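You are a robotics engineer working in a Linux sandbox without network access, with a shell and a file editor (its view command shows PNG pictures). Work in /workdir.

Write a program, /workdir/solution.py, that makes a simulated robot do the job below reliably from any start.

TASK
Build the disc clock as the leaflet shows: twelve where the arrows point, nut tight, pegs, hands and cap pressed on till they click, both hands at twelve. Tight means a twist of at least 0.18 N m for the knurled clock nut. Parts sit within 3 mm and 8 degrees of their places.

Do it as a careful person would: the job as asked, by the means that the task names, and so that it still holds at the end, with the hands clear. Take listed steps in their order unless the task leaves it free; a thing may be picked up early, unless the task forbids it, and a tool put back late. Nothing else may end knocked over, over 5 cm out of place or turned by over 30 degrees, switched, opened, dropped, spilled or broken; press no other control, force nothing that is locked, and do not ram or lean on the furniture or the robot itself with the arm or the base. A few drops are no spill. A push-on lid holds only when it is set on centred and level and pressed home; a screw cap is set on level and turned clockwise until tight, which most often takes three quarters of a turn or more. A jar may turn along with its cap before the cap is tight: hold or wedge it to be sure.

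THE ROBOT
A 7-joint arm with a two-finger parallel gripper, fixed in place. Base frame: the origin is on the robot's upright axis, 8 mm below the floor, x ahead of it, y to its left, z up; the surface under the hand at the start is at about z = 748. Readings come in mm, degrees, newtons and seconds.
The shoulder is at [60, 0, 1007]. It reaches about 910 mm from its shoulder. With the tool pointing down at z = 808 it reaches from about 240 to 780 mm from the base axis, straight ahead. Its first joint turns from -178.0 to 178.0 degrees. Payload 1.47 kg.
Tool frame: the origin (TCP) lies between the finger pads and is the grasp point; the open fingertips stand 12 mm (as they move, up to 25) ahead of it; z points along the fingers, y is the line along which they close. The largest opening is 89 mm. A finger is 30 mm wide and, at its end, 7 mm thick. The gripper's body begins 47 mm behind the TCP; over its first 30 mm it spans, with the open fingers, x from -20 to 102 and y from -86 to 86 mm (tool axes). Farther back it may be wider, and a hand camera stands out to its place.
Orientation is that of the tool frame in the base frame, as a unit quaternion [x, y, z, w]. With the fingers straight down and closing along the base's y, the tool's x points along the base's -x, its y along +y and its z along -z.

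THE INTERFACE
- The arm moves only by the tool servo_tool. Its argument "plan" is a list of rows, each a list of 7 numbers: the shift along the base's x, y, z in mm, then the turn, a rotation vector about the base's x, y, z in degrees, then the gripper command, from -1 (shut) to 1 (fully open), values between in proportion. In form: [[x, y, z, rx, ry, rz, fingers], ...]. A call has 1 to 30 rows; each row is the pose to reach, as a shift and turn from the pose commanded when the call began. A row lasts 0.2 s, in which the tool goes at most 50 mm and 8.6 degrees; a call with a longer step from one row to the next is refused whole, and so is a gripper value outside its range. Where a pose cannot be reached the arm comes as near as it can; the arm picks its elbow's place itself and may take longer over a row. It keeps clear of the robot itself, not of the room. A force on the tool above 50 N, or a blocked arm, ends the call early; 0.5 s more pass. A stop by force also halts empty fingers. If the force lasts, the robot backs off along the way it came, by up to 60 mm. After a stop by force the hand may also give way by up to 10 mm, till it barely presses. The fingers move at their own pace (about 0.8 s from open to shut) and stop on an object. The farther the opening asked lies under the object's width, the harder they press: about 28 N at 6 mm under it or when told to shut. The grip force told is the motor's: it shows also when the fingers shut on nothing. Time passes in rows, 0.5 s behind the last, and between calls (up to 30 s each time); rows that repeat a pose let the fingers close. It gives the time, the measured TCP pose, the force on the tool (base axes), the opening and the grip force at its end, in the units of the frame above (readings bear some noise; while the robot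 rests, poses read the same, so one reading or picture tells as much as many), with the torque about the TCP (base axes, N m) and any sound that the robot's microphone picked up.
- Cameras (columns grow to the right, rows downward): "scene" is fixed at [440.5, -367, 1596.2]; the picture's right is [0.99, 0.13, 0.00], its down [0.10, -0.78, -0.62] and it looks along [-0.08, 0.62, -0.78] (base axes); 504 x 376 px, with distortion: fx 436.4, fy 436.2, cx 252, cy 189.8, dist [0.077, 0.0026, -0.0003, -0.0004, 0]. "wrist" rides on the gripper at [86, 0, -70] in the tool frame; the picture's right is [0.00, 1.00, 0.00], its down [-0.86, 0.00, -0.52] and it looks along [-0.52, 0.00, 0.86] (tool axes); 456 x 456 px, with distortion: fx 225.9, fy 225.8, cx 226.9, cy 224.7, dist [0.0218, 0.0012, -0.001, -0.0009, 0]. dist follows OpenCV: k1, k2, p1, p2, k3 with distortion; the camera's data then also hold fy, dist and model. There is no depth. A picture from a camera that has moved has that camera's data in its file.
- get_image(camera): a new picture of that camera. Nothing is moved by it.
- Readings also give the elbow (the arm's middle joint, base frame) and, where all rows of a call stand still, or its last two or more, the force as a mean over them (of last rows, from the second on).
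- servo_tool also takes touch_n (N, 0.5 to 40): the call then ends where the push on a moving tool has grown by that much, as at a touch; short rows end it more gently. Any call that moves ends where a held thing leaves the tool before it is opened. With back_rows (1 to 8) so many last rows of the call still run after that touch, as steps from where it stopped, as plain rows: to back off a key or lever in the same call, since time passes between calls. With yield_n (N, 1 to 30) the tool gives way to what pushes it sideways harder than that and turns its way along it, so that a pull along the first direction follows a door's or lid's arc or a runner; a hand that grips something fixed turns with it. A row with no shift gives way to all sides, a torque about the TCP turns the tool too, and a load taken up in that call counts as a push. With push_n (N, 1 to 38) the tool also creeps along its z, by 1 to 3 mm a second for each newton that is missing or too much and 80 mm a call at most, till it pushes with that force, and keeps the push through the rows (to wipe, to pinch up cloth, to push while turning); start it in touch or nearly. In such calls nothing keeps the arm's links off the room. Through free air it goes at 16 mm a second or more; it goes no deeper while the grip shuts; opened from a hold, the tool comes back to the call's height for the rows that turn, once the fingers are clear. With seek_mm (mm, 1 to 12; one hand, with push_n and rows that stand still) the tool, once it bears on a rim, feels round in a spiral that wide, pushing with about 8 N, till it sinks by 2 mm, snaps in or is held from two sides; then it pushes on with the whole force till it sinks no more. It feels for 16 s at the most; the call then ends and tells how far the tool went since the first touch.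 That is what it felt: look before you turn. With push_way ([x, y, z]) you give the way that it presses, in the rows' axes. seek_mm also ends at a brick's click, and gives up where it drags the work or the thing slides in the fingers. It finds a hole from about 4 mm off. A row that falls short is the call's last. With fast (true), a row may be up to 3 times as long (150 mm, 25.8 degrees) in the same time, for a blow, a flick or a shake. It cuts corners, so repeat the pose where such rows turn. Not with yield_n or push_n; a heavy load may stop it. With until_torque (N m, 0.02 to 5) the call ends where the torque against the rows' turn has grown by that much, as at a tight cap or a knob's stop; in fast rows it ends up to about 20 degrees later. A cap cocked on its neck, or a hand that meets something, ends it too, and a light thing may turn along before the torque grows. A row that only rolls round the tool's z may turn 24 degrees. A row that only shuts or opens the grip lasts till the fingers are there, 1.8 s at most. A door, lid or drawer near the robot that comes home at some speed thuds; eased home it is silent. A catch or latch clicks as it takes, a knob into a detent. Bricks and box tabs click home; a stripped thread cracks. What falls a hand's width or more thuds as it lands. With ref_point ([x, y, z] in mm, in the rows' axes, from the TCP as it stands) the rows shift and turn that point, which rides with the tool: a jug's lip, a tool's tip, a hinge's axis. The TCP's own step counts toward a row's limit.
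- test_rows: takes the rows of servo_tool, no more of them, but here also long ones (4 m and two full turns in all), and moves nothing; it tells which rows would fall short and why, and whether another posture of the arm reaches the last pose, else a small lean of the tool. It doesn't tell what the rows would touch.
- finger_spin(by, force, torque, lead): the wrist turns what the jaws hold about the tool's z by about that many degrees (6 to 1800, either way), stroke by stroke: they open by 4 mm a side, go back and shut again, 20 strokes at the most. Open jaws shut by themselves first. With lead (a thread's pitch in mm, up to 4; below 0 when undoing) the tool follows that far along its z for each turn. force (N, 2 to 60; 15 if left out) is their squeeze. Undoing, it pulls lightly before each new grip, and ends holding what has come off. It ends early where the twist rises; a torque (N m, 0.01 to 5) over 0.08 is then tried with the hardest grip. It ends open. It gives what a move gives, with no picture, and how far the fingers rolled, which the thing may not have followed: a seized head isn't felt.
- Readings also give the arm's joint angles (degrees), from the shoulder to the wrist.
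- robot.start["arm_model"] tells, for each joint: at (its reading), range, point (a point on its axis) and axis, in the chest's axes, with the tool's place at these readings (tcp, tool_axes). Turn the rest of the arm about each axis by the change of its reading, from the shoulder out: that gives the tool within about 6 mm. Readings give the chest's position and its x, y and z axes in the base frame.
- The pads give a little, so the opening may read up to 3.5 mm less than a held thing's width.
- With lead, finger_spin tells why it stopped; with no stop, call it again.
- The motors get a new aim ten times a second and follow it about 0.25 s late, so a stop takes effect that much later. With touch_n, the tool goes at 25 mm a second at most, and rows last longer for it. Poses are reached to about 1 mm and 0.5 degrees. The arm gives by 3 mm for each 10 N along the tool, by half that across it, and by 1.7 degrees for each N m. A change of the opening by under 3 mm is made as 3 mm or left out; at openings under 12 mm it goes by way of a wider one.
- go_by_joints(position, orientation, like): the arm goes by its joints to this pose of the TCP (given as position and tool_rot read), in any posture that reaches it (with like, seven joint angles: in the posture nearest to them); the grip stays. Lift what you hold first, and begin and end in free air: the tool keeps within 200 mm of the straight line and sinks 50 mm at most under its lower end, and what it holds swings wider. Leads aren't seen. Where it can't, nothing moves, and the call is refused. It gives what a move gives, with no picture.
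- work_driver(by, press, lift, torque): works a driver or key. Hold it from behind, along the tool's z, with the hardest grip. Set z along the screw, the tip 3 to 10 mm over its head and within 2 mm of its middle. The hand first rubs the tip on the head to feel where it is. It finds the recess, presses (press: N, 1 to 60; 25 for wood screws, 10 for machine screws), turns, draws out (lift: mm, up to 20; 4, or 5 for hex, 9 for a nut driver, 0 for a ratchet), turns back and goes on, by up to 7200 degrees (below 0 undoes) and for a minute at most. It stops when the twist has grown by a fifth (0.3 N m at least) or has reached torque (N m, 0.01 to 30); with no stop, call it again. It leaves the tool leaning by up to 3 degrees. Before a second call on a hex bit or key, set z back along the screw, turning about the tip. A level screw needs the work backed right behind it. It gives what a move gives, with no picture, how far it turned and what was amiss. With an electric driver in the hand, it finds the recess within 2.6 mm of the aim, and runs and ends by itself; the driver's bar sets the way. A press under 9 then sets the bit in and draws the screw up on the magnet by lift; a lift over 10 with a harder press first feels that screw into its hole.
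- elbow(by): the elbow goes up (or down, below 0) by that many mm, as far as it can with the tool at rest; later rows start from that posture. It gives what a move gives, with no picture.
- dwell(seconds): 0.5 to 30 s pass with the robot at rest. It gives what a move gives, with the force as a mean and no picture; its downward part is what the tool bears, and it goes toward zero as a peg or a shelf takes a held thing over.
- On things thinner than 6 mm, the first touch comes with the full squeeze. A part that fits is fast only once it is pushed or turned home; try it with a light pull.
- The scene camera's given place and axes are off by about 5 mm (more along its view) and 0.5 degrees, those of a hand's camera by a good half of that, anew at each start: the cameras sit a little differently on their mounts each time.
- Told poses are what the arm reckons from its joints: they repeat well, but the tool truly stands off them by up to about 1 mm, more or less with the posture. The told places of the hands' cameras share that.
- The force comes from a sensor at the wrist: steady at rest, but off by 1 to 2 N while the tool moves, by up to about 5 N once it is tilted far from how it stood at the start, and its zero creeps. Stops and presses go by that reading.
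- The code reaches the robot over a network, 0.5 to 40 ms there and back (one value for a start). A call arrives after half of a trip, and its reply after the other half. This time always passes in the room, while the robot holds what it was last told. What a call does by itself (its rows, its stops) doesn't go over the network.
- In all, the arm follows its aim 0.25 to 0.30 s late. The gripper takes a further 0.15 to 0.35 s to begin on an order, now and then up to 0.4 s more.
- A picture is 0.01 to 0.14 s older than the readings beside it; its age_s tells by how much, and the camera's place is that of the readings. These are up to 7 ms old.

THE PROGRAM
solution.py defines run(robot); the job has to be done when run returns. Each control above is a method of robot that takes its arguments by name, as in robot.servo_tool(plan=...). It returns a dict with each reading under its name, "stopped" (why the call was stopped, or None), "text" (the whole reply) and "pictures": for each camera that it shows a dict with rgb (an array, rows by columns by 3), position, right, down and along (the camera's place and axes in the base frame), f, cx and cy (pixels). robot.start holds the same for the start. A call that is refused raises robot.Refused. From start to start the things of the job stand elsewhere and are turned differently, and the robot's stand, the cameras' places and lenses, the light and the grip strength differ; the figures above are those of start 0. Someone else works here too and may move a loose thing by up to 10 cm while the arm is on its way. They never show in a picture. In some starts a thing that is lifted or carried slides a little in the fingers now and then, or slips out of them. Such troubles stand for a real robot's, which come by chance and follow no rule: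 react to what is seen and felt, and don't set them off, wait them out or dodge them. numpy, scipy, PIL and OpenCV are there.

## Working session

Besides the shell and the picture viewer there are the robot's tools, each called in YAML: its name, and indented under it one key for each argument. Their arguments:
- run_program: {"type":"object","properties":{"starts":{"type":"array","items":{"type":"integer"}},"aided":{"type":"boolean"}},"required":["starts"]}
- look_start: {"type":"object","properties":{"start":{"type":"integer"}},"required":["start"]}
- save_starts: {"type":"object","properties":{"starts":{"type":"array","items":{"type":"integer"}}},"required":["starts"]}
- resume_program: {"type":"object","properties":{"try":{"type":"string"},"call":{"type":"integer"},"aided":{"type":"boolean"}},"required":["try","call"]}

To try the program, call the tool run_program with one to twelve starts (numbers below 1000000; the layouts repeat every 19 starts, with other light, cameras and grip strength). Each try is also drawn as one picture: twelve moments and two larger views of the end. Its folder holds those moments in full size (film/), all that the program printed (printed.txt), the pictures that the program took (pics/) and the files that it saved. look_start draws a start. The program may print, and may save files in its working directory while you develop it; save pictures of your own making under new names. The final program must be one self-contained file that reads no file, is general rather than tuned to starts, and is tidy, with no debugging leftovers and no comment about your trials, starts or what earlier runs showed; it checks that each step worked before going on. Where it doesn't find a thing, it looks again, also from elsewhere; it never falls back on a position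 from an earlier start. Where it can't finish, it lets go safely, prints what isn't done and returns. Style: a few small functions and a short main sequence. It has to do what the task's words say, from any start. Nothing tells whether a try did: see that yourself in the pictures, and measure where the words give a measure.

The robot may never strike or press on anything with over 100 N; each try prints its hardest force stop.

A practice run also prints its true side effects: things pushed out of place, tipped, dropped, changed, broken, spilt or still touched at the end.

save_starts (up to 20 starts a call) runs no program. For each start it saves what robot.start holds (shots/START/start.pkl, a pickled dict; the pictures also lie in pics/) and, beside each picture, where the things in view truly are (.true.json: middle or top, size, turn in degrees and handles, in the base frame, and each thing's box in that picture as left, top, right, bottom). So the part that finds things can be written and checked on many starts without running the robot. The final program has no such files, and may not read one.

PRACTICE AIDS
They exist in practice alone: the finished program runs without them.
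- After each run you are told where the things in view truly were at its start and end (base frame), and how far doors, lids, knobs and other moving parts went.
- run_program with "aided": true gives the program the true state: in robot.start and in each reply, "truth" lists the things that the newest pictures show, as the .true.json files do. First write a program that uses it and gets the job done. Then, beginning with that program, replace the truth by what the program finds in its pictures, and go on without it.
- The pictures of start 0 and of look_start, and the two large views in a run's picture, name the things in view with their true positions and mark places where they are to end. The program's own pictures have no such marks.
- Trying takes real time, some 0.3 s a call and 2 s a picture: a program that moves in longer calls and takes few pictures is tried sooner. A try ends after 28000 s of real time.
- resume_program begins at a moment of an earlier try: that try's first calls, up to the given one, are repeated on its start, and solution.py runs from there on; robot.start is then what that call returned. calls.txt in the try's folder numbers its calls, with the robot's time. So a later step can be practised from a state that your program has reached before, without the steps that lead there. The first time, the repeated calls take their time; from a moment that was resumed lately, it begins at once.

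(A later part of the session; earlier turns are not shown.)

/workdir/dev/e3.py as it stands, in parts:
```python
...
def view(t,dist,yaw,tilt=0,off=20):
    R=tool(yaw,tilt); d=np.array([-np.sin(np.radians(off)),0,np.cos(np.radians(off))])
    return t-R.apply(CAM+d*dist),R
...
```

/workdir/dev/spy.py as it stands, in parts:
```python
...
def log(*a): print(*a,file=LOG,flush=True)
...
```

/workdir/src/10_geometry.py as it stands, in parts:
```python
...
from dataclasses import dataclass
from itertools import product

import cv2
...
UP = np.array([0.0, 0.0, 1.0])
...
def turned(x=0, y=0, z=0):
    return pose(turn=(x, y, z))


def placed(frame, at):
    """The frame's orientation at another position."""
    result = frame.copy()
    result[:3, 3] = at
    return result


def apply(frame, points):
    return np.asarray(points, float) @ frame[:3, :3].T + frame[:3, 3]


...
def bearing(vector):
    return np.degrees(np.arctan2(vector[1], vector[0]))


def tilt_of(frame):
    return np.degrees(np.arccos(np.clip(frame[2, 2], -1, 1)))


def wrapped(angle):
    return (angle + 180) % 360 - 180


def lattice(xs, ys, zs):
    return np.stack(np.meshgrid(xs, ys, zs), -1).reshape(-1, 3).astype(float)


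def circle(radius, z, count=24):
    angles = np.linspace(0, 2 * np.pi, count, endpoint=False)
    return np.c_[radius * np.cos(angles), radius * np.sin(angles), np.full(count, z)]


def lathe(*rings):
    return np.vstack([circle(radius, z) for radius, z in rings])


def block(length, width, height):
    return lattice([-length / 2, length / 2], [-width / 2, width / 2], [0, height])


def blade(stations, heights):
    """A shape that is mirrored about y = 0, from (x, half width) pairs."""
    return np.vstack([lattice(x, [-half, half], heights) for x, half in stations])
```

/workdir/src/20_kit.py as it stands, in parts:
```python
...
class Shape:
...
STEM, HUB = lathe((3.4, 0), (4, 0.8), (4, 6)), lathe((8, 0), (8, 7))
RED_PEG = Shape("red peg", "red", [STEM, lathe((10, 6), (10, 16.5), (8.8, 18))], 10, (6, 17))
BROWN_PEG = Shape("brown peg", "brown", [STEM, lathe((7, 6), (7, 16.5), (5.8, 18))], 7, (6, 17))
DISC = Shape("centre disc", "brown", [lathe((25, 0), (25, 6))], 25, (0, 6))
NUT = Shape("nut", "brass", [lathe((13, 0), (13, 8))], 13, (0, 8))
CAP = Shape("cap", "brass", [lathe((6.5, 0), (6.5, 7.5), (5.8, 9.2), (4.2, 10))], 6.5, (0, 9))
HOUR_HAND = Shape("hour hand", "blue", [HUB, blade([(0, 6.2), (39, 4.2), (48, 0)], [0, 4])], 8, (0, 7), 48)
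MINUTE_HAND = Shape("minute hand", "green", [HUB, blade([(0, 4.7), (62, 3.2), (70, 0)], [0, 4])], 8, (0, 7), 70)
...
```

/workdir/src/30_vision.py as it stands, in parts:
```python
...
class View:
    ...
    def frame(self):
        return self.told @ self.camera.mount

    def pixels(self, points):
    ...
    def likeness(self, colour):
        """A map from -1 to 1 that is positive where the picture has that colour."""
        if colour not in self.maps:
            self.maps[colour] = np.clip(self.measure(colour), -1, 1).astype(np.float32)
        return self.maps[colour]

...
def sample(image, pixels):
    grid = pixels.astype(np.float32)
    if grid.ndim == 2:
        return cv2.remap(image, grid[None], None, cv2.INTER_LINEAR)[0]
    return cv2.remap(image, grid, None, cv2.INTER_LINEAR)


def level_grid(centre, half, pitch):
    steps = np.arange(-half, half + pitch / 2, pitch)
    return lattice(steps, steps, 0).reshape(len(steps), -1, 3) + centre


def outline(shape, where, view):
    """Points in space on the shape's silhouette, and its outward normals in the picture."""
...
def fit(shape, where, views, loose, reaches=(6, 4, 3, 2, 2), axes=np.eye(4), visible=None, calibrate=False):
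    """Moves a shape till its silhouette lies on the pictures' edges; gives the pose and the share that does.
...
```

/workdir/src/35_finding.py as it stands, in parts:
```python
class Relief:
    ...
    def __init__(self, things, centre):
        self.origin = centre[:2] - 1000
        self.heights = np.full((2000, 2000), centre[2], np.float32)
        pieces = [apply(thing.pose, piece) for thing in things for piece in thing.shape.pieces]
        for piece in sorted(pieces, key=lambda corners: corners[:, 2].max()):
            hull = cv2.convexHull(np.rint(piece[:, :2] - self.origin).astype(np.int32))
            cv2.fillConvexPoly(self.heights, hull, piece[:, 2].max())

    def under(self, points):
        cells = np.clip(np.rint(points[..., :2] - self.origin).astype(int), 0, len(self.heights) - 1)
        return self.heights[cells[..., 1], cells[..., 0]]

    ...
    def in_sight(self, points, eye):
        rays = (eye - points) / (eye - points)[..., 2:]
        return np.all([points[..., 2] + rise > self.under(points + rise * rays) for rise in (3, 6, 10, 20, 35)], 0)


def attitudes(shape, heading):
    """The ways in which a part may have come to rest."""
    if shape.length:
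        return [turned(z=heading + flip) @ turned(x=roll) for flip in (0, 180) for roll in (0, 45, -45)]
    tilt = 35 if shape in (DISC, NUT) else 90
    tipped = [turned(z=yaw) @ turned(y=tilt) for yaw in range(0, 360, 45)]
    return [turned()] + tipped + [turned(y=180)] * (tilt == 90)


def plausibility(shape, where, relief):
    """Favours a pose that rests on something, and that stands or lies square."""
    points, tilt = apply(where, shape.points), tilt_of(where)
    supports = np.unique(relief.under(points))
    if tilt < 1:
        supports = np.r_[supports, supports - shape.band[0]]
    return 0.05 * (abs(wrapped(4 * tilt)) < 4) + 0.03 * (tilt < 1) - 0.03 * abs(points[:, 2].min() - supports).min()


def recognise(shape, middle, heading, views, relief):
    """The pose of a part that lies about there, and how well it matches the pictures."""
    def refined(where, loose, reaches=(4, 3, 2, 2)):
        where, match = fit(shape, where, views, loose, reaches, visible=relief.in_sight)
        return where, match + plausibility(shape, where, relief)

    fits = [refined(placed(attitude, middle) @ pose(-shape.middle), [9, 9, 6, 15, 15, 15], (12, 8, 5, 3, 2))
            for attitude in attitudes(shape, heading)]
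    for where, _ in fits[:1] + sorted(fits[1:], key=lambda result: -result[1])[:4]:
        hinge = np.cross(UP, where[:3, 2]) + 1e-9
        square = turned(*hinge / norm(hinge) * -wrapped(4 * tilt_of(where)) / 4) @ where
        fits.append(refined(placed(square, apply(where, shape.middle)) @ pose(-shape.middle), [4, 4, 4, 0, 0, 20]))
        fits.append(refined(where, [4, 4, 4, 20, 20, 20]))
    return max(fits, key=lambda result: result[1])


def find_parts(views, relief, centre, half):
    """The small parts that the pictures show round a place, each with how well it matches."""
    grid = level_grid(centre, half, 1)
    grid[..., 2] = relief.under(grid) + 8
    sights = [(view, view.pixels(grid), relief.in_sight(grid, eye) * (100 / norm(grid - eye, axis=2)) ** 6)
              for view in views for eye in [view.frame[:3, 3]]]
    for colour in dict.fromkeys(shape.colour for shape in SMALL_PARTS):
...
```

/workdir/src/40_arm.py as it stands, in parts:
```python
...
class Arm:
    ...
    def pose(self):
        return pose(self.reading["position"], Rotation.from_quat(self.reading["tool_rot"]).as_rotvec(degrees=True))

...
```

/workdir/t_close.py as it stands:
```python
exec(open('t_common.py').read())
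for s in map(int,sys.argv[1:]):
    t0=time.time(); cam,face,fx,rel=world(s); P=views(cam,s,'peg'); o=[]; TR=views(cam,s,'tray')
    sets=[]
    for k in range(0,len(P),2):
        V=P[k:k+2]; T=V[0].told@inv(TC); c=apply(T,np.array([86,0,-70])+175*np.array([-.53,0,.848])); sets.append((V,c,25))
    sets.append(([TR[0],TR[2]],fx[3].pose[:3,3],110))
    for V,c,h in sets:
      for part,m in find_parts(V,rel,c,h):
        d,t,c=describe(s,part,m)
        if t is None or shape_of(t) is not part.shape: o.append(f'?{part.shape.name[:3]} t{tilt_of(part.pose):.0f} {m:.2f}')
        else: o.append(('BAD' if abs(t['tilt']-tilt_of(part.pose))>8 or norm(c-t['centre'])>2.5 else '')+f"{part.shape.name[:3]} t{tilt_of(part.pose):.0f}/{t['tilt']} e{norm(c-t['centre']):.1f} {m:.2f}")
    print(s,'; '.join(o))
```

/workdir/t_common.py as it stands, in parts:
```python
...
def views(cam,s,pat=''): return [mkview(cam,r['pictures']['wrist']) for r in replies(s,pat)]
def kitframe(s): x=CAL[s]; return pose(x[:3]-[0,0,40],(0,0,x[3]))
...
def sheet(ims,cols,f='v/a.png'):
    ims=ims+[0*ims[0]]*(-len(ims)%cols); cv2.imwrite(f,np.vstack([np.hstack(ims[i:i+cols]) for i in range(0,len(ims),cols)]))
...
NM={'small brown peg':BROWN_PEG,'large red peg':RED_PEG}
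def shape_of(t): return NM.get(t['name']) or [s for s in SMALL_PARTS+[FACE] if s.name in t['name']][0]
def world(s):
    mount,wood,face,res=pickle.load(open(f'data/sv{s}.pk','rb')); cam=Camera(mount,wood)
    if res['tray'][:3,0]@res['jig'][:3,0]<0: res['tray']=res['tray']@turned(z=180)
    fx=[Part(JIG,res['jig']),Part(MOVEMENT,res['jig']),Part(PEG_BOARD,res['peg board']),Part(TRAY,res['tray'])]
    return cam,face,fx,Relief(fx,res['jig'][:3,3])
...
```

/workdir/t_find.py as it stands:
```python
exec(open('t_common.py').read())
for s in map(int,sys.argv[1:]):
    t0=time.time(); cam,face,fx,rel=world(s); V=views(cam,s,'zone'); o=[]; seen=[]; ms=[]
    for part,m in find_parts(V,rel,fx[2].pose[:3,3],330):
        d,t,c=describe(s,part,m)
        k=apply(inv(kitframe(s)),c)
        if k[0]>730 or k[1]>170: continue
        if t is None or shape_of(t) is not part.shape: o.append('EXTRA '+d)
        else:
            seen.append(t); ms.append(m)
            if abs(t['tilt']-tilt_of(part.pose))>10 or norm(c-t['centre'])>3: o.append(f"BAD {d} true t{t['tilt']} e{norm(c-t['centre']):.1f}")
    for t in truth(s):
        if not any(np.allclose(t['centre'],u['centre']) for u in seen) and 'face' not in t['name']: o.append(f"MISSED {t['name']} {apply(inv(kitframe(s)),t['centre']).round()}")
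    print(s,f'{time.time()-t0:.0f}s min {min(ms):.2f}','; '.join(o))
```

View /workdir/v/a.png

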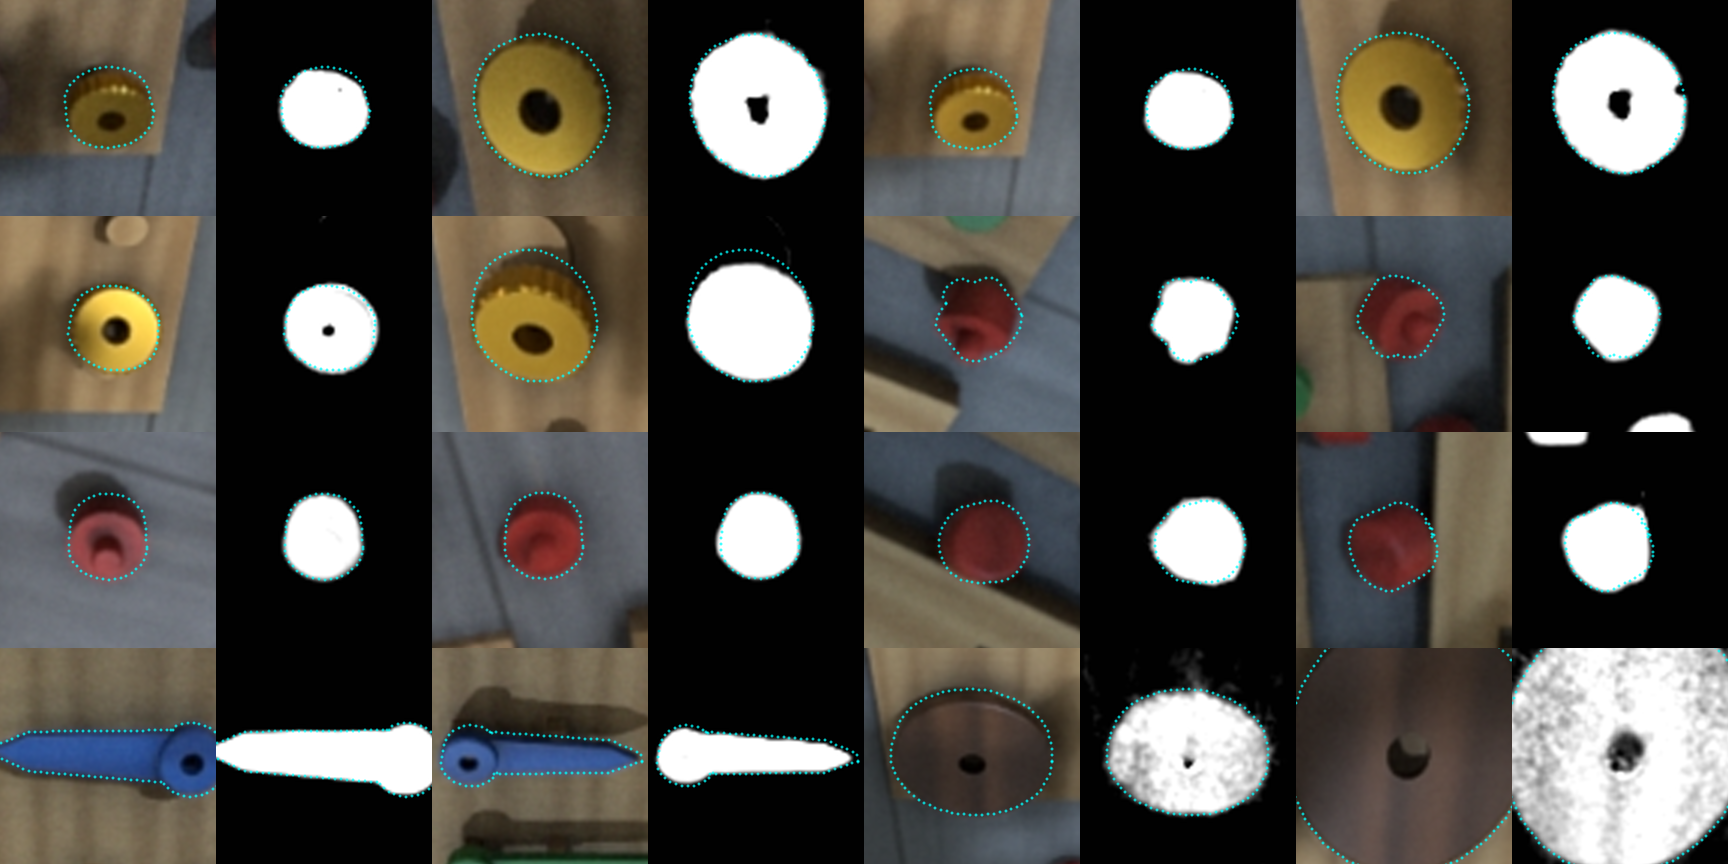

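```bash
cd /workdir; cat > t2.py <<'E'
exec(open('t_common.py').read())
from scipy.optimize import minimize
M={'nut':(NUT,lambda p:[lathe((p[0]-p[2],0),(p[0],p[2]),(p[0],p[1]-p[2]),(p[0]-p[2],p[1]))],[12.7,8,.3]),
'disc':(DISC,lambda p:[lathe((p[0],0),(p[0],p[1]-p[2]),(p[0]-p[2],p[1]))],[25,6,.5]),
'cap':(CAP,lambda p:[lathe((p[0],0),(p[0],p[1]-p[2]),(p[0]-.3*p[2],p[1]-.3*p[2]),(p[0]-p[2],p[1]))],[6.5,10,2.4]),
'hour':(HOUR_HAND,lambda p:[lathe((p[0],0),(p[0],p[1])),blade([(0,p[2]),(p[5],p[3]),(48,0)],[p[6],p[4]])],[8,7,6.2,4.2,3.5,39,.3]),
'minute':(MINUTE_HAND,lambda p:[lathe((p[0],0),(p[0],p[1])),blade([(0,p[2]),(p[5],p[3]),(70,0)],[p[6],p[4]])],[8,7,4.7,3.2,3.5,62,.3]),
'red':(RED_PEG,lambda p:[STEM,lathe((p[0],6),(p[0],p[1]-p[2]),(p[0]-p[2],p[1]))],[10,18,1.3]),
'brown':(BROWN_PEG,lambda p:[lathe((p[3]-.5,p[4]),(p[3],p[4]+.8),(p[3],6)),lathe((p[0],6),(p[0],p[1]-p[2]),(p[0]-p[2],p[1]))],[7,18,1.3,4,.1])}
D=[]
for s in (2,4,5,6,8,9,12,16,17,19):
    cam,face,fx,rel=world(s); Z=views(cam,s,'zone'); V=views(cam,s,'tray')+views(cam,s,'close'); P=views(cam,s,'peg')
    for part,m in find_parts(Z,rel,fx[2].pose[:3,3],230):
        W=[v for v in V+P if norm(v.frame[:3,3]-part.middle)<230 and len(outline(part.shape,part.pose,v)[0])>15]
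        if m>.6 and len(W)>1 and (tilt_of(part.pose)<2 or part.shape is BROWN_PEG): D.append((part,W,rel))
for n in sys.argv[1:]:
    sh0,f,p0=M[n]; S=[d for d in D if d[0].shape is sh0][:20]
    for d in S: d[0].pose=fit(sh0,d[0].pose,d[1],[3,3,3,0,0,5],visible=d[2].in_sight)[0]
    def cost(p):
        sh=Shape(n,sh0.colour,f(p),sh0.radius,sh0.band,sh0.length)
        return -np.mean([fit(sh,d[0].pose,d[1],[3,3,3,0,0,5],(3,2),visible=d[2].in_sight)[1] for d in S])
    p0=np.array(p0,float); r=minimize(cost,p0,method='Nelder-Mead',options=dict(initial_simplex=np.vstack([p0,p0-.4*np.eye(len(p0))]),maxfev=40*len(p0)))
    print(n,len(S),cost(p0).round(3),r.fun.round(3),r.x,flush=True)
E
python t2.py nut disc cap hour >/tmp/a & python t2.py minute red brown >/tmp/b; wait; cat /tmp/a /tmp/b
```

```text
nut 8 -0.792 -0.807 [12.58  7.88  0.3 ]
disc 10 -0.671 -0.691 [25.32  5.32  0.7 ]
cap 10 -0.699 -0.743 [6.34 9.78 2.52]
hour 7 -0.698 -0.838 [ 7.73  6.33  6.29  4.11  3.34 39.1   1.42]
minute 10 -0.78 -0.834 [ 8.03  5.98  4.89  3.31  3.59 61.73  0.34]
red 20 -0.855 -0.875 [ 9.89 17.95  1.28]
brown 20 -0.727 -0.759 [ 6.91 17.99  1.44  4.15 -0.17]
```

```bash
cd /workdir; cat > t3.py <<'E'
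src=open('t2.py').read()
exec(src[:src.index('D=[]')])
MODE=sys.argv.pop(1)
def edge_offsets(view, colour, pixels, normals, reach):
    steps = np.arange(-reach - 2, reach + 2.1, 0.5)
    profile = sample(view.likeness(colour), pixels[:, None] + steps[:, None] * normals[:, None])
    total = np.cumsum(profile, 1)
    clarity = np.clip(np.minimum(total.max(1), total.max(1) - total[:, -1]) / 2, 0, 1)
    rough = steps[total.argmax(1)] + 0.25
    across = rough[:, None] + np.arange(-2.25, 2.3, 0.5)
    colours = sample(view.rgb, pixels[:, None] + across[..., None] * normals[:, None])
    if MODE=='log': colours=np.log(colours+4)
    contrast = colours[:, :1] - colours[:, -1:]
    if MODE=='bg' and colour!='brown':
        own=colours[:,:1]/(norm(colours[:,:1],axis=2,keepdims=True)+1e-6); contrast=contrast-(contrast*own).sum(2,keepdims=True)*own
    cover = ((colours - colours[:, -1:]) * contrast).sum(2) / ((contrast ** 2).sum(2) + 1e-6)
    return rough + np.clip(np.clip(cover, 0, 1).sum(1) / 2 - 2.5, -1, 1), clarity
exec(src[src.index('D=[]'):])
E
python t3.py bg nut cap hour minute red >/tmp/a & python t3.py log nut cap hour minute red brown >/tmp/b; wait; cat /tmp/a /tmp/b
```

```text
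nut 9 -0.706 -0.769 [13.08  7.38  0.57]
cap 10 -0.74 -0.76 [6.46 9.52 2.73]
hour 7 -0.799 -0.871 [ 7.77  6.15  6.6   4.37  3.02 39.3   0.7 ]
minute 10 -0.77 -0.871 [ 8.04  5.99  5.26  3.51  3.29 61.5   0.79]
red 20 -0.804 -0.833 [ 9.84 17.9   1.31]
nut 7 -0.766 -0.786 [12.77  7.54  0.68]
cap 10 -0.657 -0.758 [6.34 9.37 2.92]
hour 7 -0.739 -0.835 [ 7.76  6.06  6.45  4.09  3.34 39.21  0.76]
minute 10 -0.784 -0.843 [ 8.01  5.62  4.99  3.33  3.15 61.83  0.28]
red 20 -0.803 -0.835 [ 9.89 17.78  1.38]
brown 20 -0.707 -0.761 [ 6.82 17.83  1.37  4.16 -0.  ]
```

```bash
cd /workdir; python - <<'E'
s=open('src/10_geometry.py').read()
s=s.replace("from itertools import product\n","from functools import lru_cache\nfrom itertools import combinations, product\n")
s=s.replace('''def apply(frame, points):''','''def spun(frame, *turn):
    """The frame turned where it stands, by a rotation vector in base axes."""
    return placed(turned(*turn) @ frame, frame[:3, 3])


def apply(frame, points):''')
s=s.replace('''def tilt_of(frame):''','''def apart(first, second):
    """The level distance between points."""
    return norm(first[..., :2] - second[..., :2], axis=-1)


def tilt_of(frame):''')
open('src/10_geometry.py','w').write(s)
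E
cat > src/20_kit.py <<'E'
# ---------------------------------------------------------------- the kit

@dataclass(eq=False)
class Shape:
    name: str
    colour: str
    pieces: list            # convex pieces, each given by its corners
    radius: float = 0       # of the round side that the fingers hold
    band: tuple = (0, 0)    # from where to where that side reaches along the axis
    length: float = 0       # of a hand, from its axis to its point

    def __post_init__(self):
        self.corners = np.vstack(self.pieces)
        self.height = self.corners[:, 2].max()
        self.middle = np.mean(self.band) * UP
        self.points = np.vstack(np.linspace(self.corners, self.middle, 6, endpoint=False))


@dataclass(eq=False)
class Part:
    shape: Shape
    pose: np.ndarray
    match: float = 1        # how well it agrees with the pictures

    @property
    def middle(self):
        return apply(self.pose, self.shape.middle)


STEM, HUB = lathe((3.5, 0), (4, 0.7), (4, 6)), lathe((7.9, 0), (7.9, 5.8), (6.9, 7))
RED_PEG = Shape("red peg", "red", [STEM, lathe((10, 6), (10, 16.5), (8.6, 18))], 10, (6, 17))
BROWN_PEG = Shape("brown peg", "brown", [STEM, lathe((7, 6), (7, 16.5), (5.6, 18))], 7, (6, 17))
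DISC = Shape("centre disc", "brown", [lathe((25.2, 0), (25.2, 5), (24.2, 6))], 25, (0, 6))
NUT = Shape("nut", "brass", [lathe((12.6, 0), (12.6, 7.5), (12, 8))], 13, (0, 8))
CAP = Shape("cap", "brass", [lathe((6.4, 0), (6.4, 7.3), (5.6, 9.1), (3.9, 10))], 6.5, (0, 8))
HOUR_HAND = Shape("hour hand", "blue", [HUB, blade([(0, 6.3), (39, 4.1), (48, 0)], [1, 3.3])], 8, (0, 7), 48)
MINUTE_HAND = Shape("minute hand", "green", [HUB, blade([(0, 4.9), (62, 3.3), (70, 0)], [0.6, 3.4])], 8, (0, 7), 70)
SMALL_PARTS = {DISC: 1, NUT: 1, RED_PEG: 4, BROWN_PEG: 8, HOUR_HAND: 1, MINUTE_HAND: 1, CAP: 1}

FACE = Shape("face", "wood", [np.vstack([circle(100, 0, 90), circle(100, 15, 90)])], 100, (0, 15))
DIAL = Shape("dial", "dark", [circle(4.7, 0) + hole for hole in circle(83, FACE.height, 12)])
RAILS = Shape("face's rest", "wood", [block(124, 108, 25)])
JIG = Shape("jig", "wood", [block(150, 150, 30)])
MOVEMENT = Shape("movement", "dark", [block(55, 55, 38), lathe((4, 38), (4, 60)), lathe((2, 60), (2, 81))])
ARROWS = Shape("arrows", "light", [blade(outline, 38) + [0, side, 0] for side in (-17.2, 17.2) for outline in
                                   ([(-16.5, 2.8), (9, 2.8)], [(6.5, 7.8), (22.5, 0)])])
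PEG_BOARD = Shape("peg board", "wood", [block(146, 196, 12)])
TRAY = Shape("tray", "wood", [block(115, 195, 6)])
POSTS = Shape("tray's posts", "wood", [block(6, 8, 14) + place for place in lattice([-4, -30.5], [-26, -72], 0)]
              + [circle(radius, 14) + [x, y, 0] for x, y, radius in ((27, 65, 14), (-36, 65, 9), (-36, 18, 5.8))])
LEAFLET = Shape("room for the leaflet", "light", [block(300, 900, 300) + [340, 0, 0]])


E
cat > t1.py <<'E'
exec(open('t_common.py').read())
ims=[]
for s in (1,3,7,10,15,18):
    cam,face,fx,rel=world(s); K=kitframe(s)
    for v in views(cam,s,'survey')[1:]:
        im=v.lens['rgb'][:,:,::-1].copy()
        for y,z,c in ((170,0,(0,0,255)),(200,0,(0,255,0)),(200,100,(255,0,0)),(240,200,(255,0,255))):
            cv2.polylines(im,[v.pixels(apply(K,lattice(range(0,601,20),y,z))).astype(np.int32)],False,c,1)
        ims.append(im)
sheet(ims,4)
E
python t1.py
```

```text
(no output)
```

View /workdir/v/a.png

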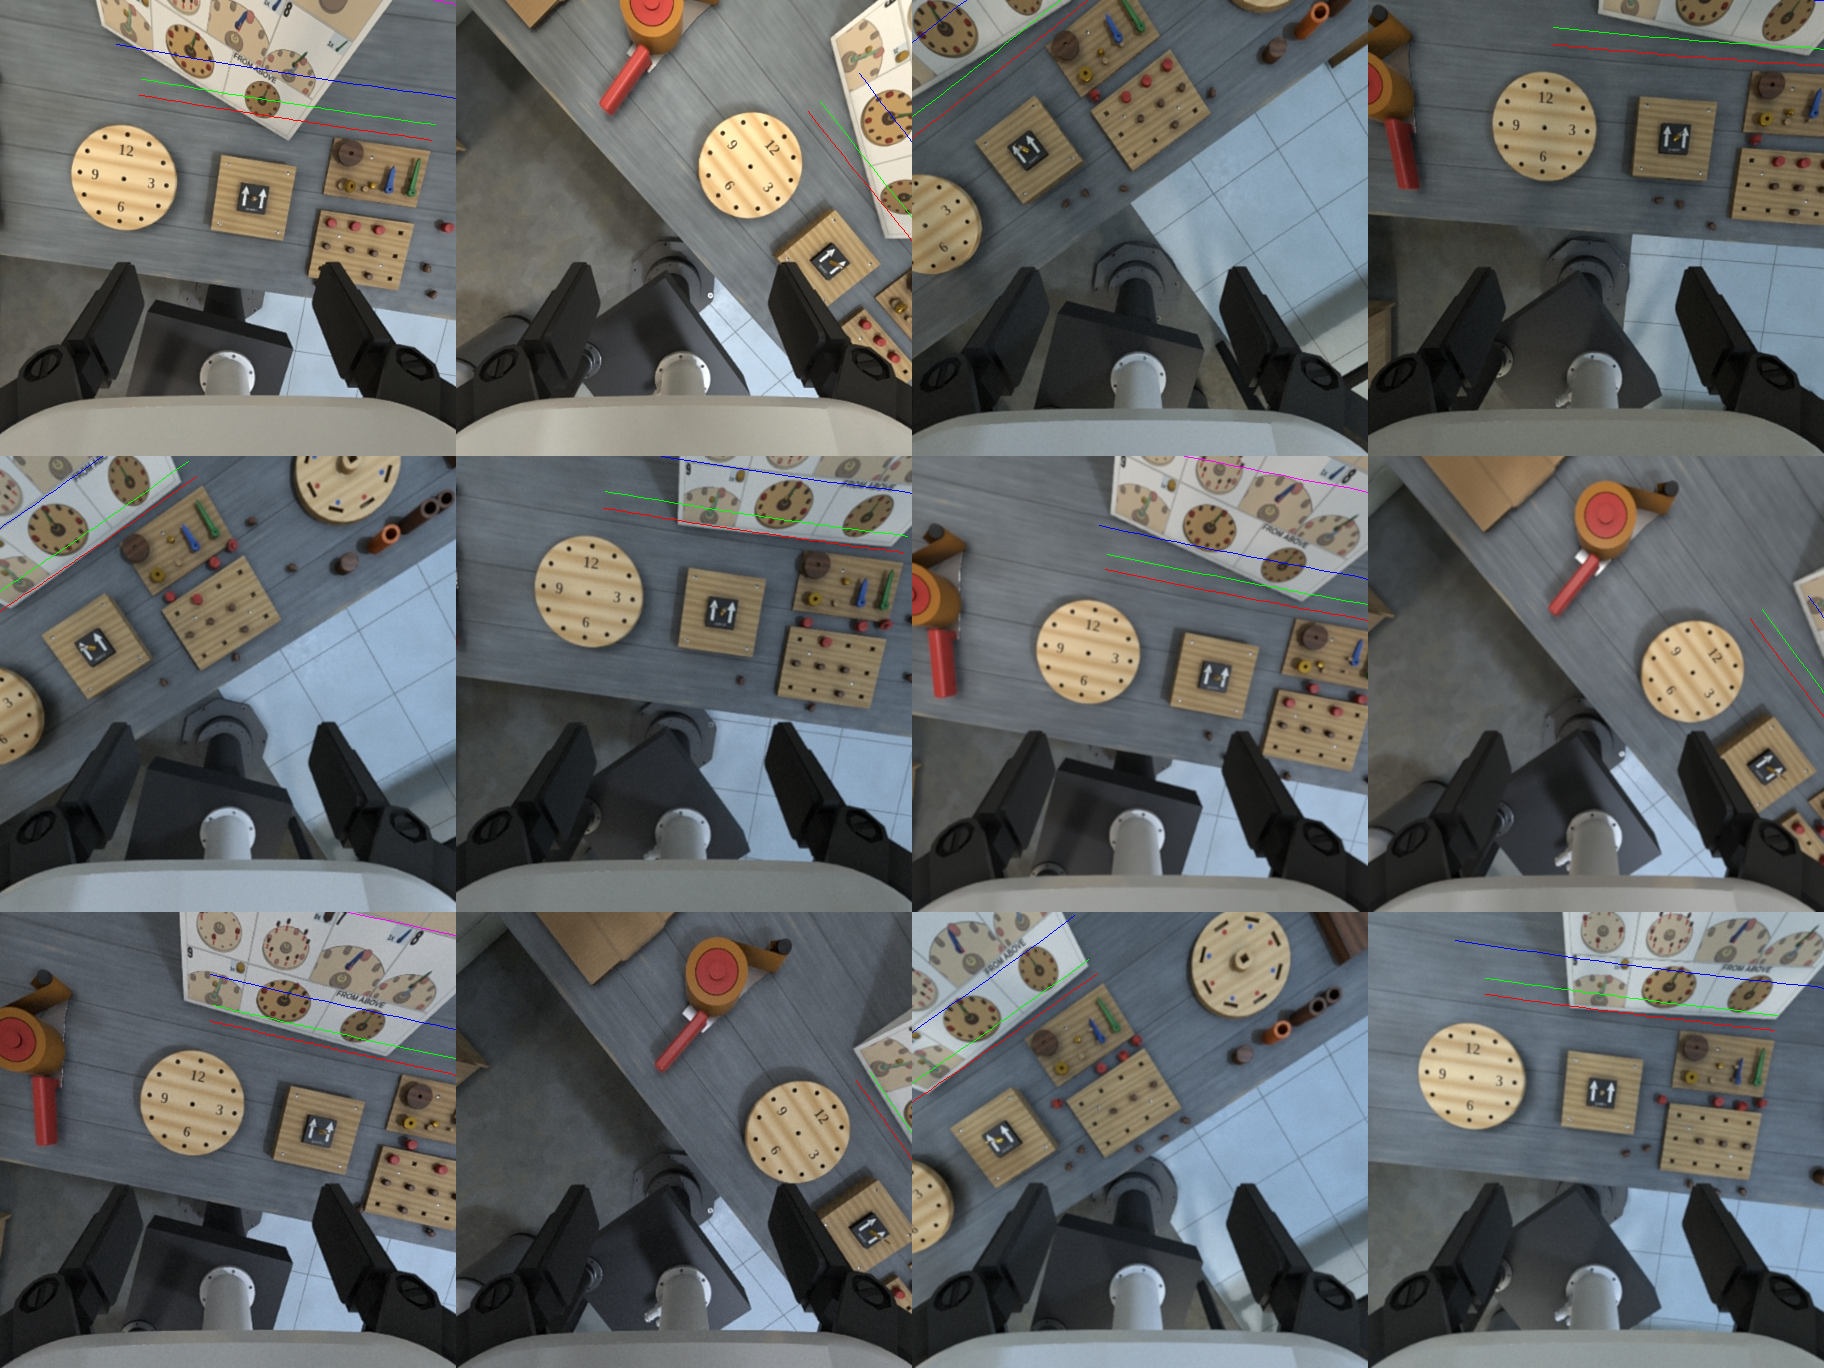

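```bash
cd /workdir; python - <<'E'
s=open('src/20_kit.py').read()
a=s.index('LEAFLET =')
s=s[:a]+'''KEEP_OUT = Shape("room left to the leaflet and to the things beside the kit", "light",
                 [block(300, 1400, height) + [150 + behind, 0, 0] for behind, height in ((155, 70), (180, 140), (205, 300))]
                 + [block(600, 300, height) - [0, 150 + beside, 0] for beside, height in ((485, 55), (545, 200))])


'''
open('src/20_kit.py','w').write(s)
s=open('src/35_finding.py').read()
s=s[:s.index('def attitudes')]+'''def attitudes(shape, heading):
    """The ways in which a part may have come to rest, upright first."""
    if shape.length:
        return [turned(z=heading) @ turned(x=roll) for roll in (0, 45, -45)]
    tilts = [35] if shape in (DISC, NUT) else [60, 120]
    tipped = [turned(z=yaw + tilt / 2) @ turned(y=tilt) for tilt in tilts for yaw in range(0, 360, 60)]
    return [turned()] + tipped + [turned(y=180)] * (len(tilts) > 1)


def plausibility(shape, where, relief):
    """Favours a pose that rests on something, and that stands or lies square."""
    points, tilt = apply(where, shape.points), tilt_of(where)
    supports = np.unique(relief.under(points))
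    if tilt < 15:
        supports = np.r_[supports, supports[supports > relief.table + 10] - shape.band[0]]
    return 0.04 * (abs(wrapped(4 * tilt)) < 0.1) + 0.04 * (tilt < 0.1) - 0.03 * abs(points[:, 2].min() - supports).min()


def recognise(shape, middle, heading, views, relief):
    """The part that lies about there, in the pose that matches the pictures best."""
    def refined(attitude, middle, loose, reaches=(4, 3, 2, 2)):
        where, match = fit(shape, placed(attitude, middle) @ pose(-shape.middle), views, loose, reaches, visible=relief.in_sight)
        return Part(shape, where, match + plausibility(shape, where, relief))

    fits = [refined(attitude, middle, [9, 9, 6, 15, 15, 15], (12, 8, 5, 3, 2)) for attitude in attitudes(shape, heading)]
    for part in fits[:1] + sorted(fits[1:], key=lambda part: -part.match)[:4]:
        hinge = np.cross(UP, part.pose[:3, 2]) + 1e-9
        square = turned(*hinge / norm(hinge) * -wrapped(4 * tilt_of(part.pose)) / 4) @ part.pose
        fits += [refined(square, part.middle, [4, 4, 4, 0, 0, 20]), refined(part.pose, part.middle, [4, 4, 4, 20, 20, 20])]
    return max(fits, key=lambda part: part.match)


def find_parts(views, relief, centre, half, built=()):
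    """The loose parts that the pictures show round a place."""
    grid = level_grid(centre, half + 40, 1)
    grid[..., 2] = relief.under(grid) + 8
    wanted = (abs(grid - centre)[..., :2].max(2) < half) & (grid[..., 2] < relief.table + 58)
    for part in built:
        wanted &= apart(grid, part.middle) > part.shape.radius + 4
    sights = [(view, view.pixels(grid), relief.in_sight(grid, eye) * (100 / norm(grid - eye, axis=2)) ** 6)
              for view in views for eye in [view.frame[:3, 3]]]
    for colour in dict.fromkeys(shape.colour for shape in SMALL_PARTS):
        votes = sum(sample(view.likeness(colour) * view.open, pixels) * weight for view, pixels, weight in sights)
        room = ndimage.distance_transform_edt(ndimage.binary_fill_holes(votes > 0))
        while (room * wanted).max() > 3.5:
            cell = np.unravel_index((room * wanted).argmax(), room.shape)
            spot, distance = grid[cell], apart(grid, grid[cell])
            shape = min((shape for shape in SMALL_PARTS if shape.colour == colour), key=lambda shape: abs(0.9 * shape.radius - room[cell]))
            if room[cell] >= room[distance < 3].max():
                heading = bearing(grid[(room > 0) & (distance < 40)].mean(0) - spot)
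                yield recognise(shape, spot, heading, views, relief)
            wanted &= distance > shape.radius + shape.length + 3 if False else wanted
            room[distance < shape.radius + shape.length + 5] = 0


'''
s=s.replace("            wanted &= distance > shape.radius + shape.length + 3 if False else wanted\n","")
s=s.replace('''        self.origin = centre[:2] - 1000
        self.heights = np.full((2000, 2000), centre[2], np.float32)''','''        self.origin, self.table = centre[:2] - 1000, centre[2]
        self.heights = np.full((2000, 2000), self.table, np.float32)''')
open('src/35_finding.py','w').write(s)
s=open('t_common.py').read()
s=s.replace("Part(TRAY,res['tray'])]","Part(TRAY,res['tray']),Part(POSTS,res['tray']),Part(KEEP_OUT,res['jig'])]")
open('t_common.py','w').write(s)
for f in ('t_find.py','t_close.py'):
    s=open(f).read().replace("for part,m in find_parts(V,rel,fx[2].pose[:3,3],330):","for part,m in [(p,p.match) for p in find_parts(V,rel,fx[2].pose[:3,3],330)]:").replace("for part,m in find_parts(V,rel,c,h):","for part,m in [(p,p.match) for p in find_parts(V,rel,c,h)]:").replace("[TR[0],TR[2]]","TR")
    open(f,'w').write(s)
E
(python t_find.py `seq 1 9`;python t_close.py `seq 1 9` >/tmp/c) > /tmp/a & (python t_find.py `seq 10 19`;python t_close.py `seq 10 19` >/tmp/d) >/tmp/b; wait; cat /tmp/a /tmp/b | sed 's/EXTRA \(cap\|minute hand\) [^;]*t0 m0.[7-9].//g'; cat /tmp/c /tmp/d | grep -o '^[0-9]*\|BAD[^;]*\|?... t[1-9][^;]*' | tr '\n' ';'
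```

```text
Traceback (most recent call last):
  File "/workdir/t_find.py", line 8, in <module>
    if t is None or shape_of(t) is not part.shape: o.append('EXTRA '+d)
                    ~~~~~~~~^^^
  File "<string>", line 29, in shape_of
TypeError: unsupported operand type(s) for +: 'dict' and 'list'
Traceback (most recent call last):
  File "/workdir/t_find.py", line 8, in <module>
    if t is None or shape_of(t) is not part.shape: o.append('EXTRA '+d)
                    ~~~~~~~~^^^
  File "<string>", line 29, in shape_of
TypeError: unsupported operand type(s) for +: 'dict' and 'list'
Traceback (most recent call last):
  File "/workdir/t_close.py", line 11, in <module>
    if t is None or shape_of(t) is not part.shape: o.append(f'?{part.shape.name[:3]} t{tilt_of(part.pose):.0f} {m:.2f}')
                    ~~~~~~~~^^^
  File "<string>", line 29, in shape_of
TypeError: unsupported operand type(s) for +: 'dict' and 'list'
Traceback (most recent call last):
  File "/workdir/t_close.py", line 11, in <module>
    if t is None or shape_of(t) is not part.shape: o.append(f'?{part.shape.name[:3]} t{tilt_of(part.pose):.0f} {m:.2f}')
                    ~~~~~~~~^^^
  File "<string>", line 29, in shape_of
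TypeError: unsupported operand type(s) for +: 'dict' and 'list'
```

```bash
cd /workdir; sed -i 's/SMALL_PARTS+\[FACE\]/[*SMALL_PARTS,FACE]/' t_common.py
cat > TF <<'E'
(python t_find.py `seq 1 9`;python t_close.py `seq 1 9` >/tmp/c) > /tmp/a & (python t_find.py `seq 10 19`;python t_close.py `seq 10 19` >/tmp/d) >/tmp/b; wait; cat /tmp/a /tmp/b | sed 's/EXTRA \(cap\|minute hand\) [^;]*t0 m0.[7-9].//g'; cat /tmp/c /tmp/d | grep -o '^[0-9]*\|BAD[^;]*\|?... t[1-9][^;]*' | tr '\n' ';'
E
bash TF
```

```text
1 7s min 0.72 BAD brown peg [ 675 -145   11] t126 m0.84 true t90 e4.6; ; 
2 7s min 0.72 ; 
3 9s min 0.75 EXTRA cap [483  75  12] t90 m0.80; 
4 7s min 0.71 BAD brown peg [ 635 -120    9] t75 m0.81 true t90 e1.6; ; 
5 7s min 0.76 BAD brown peg [ 231 -170    8] t75 m0.85 true t90 e1.0; BAD brown peg [575 -74  20] t180 m0.78 true t0 e5.4; ; 
6 7s min 0.72 BAD brown peg [ 607 -141    8] t77 m0.74 true t90 e2.3; ; 
7 7s min 0.64 ; 
8 6s min 0.78 ; 
9 7s min 0.72 ; MISSED long green minute hand [570.  95.  17.]
10 7s min 0.73 ; 
11 7s min 0.74 ; 
12 8s min 0.77 BAD brown peg [ 630 -153    8] t112 m0.82 true t90 e1.9; ; 
13 6s min 0.80 ; 
14 6s min 0.66 BAD brown peg [394 -52  11] t162 m0.66 true t180 e1.9; ; 
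15 7s min 0.62 ; 
16 7s min 0.64 ; 
17 7s min 0.80 BAD brown peg [ 636 -155   10] t54 m0.80 true t90 e4.0; ; 
18 7s min 0.63 ; 
19 7s min 0.75 ; 
1;2;3;?cap t90 0.73;4;5;6;7;8;9;10;11;BADnut t25/36 e1.8 0.90;12;13;BADred t175/0 e6.1 0.90;14;BADhou t28/38 e1.5 0.81;15;BADhou t42/54 e0.9 0.80;16;17;BADhou t30/39 e1.3 0.85;18;BADred t140/43 e7.9 0.74;BADred t90/90 e3.1 0.81;BADhou t36/46 e1.2 0.77;19;
```

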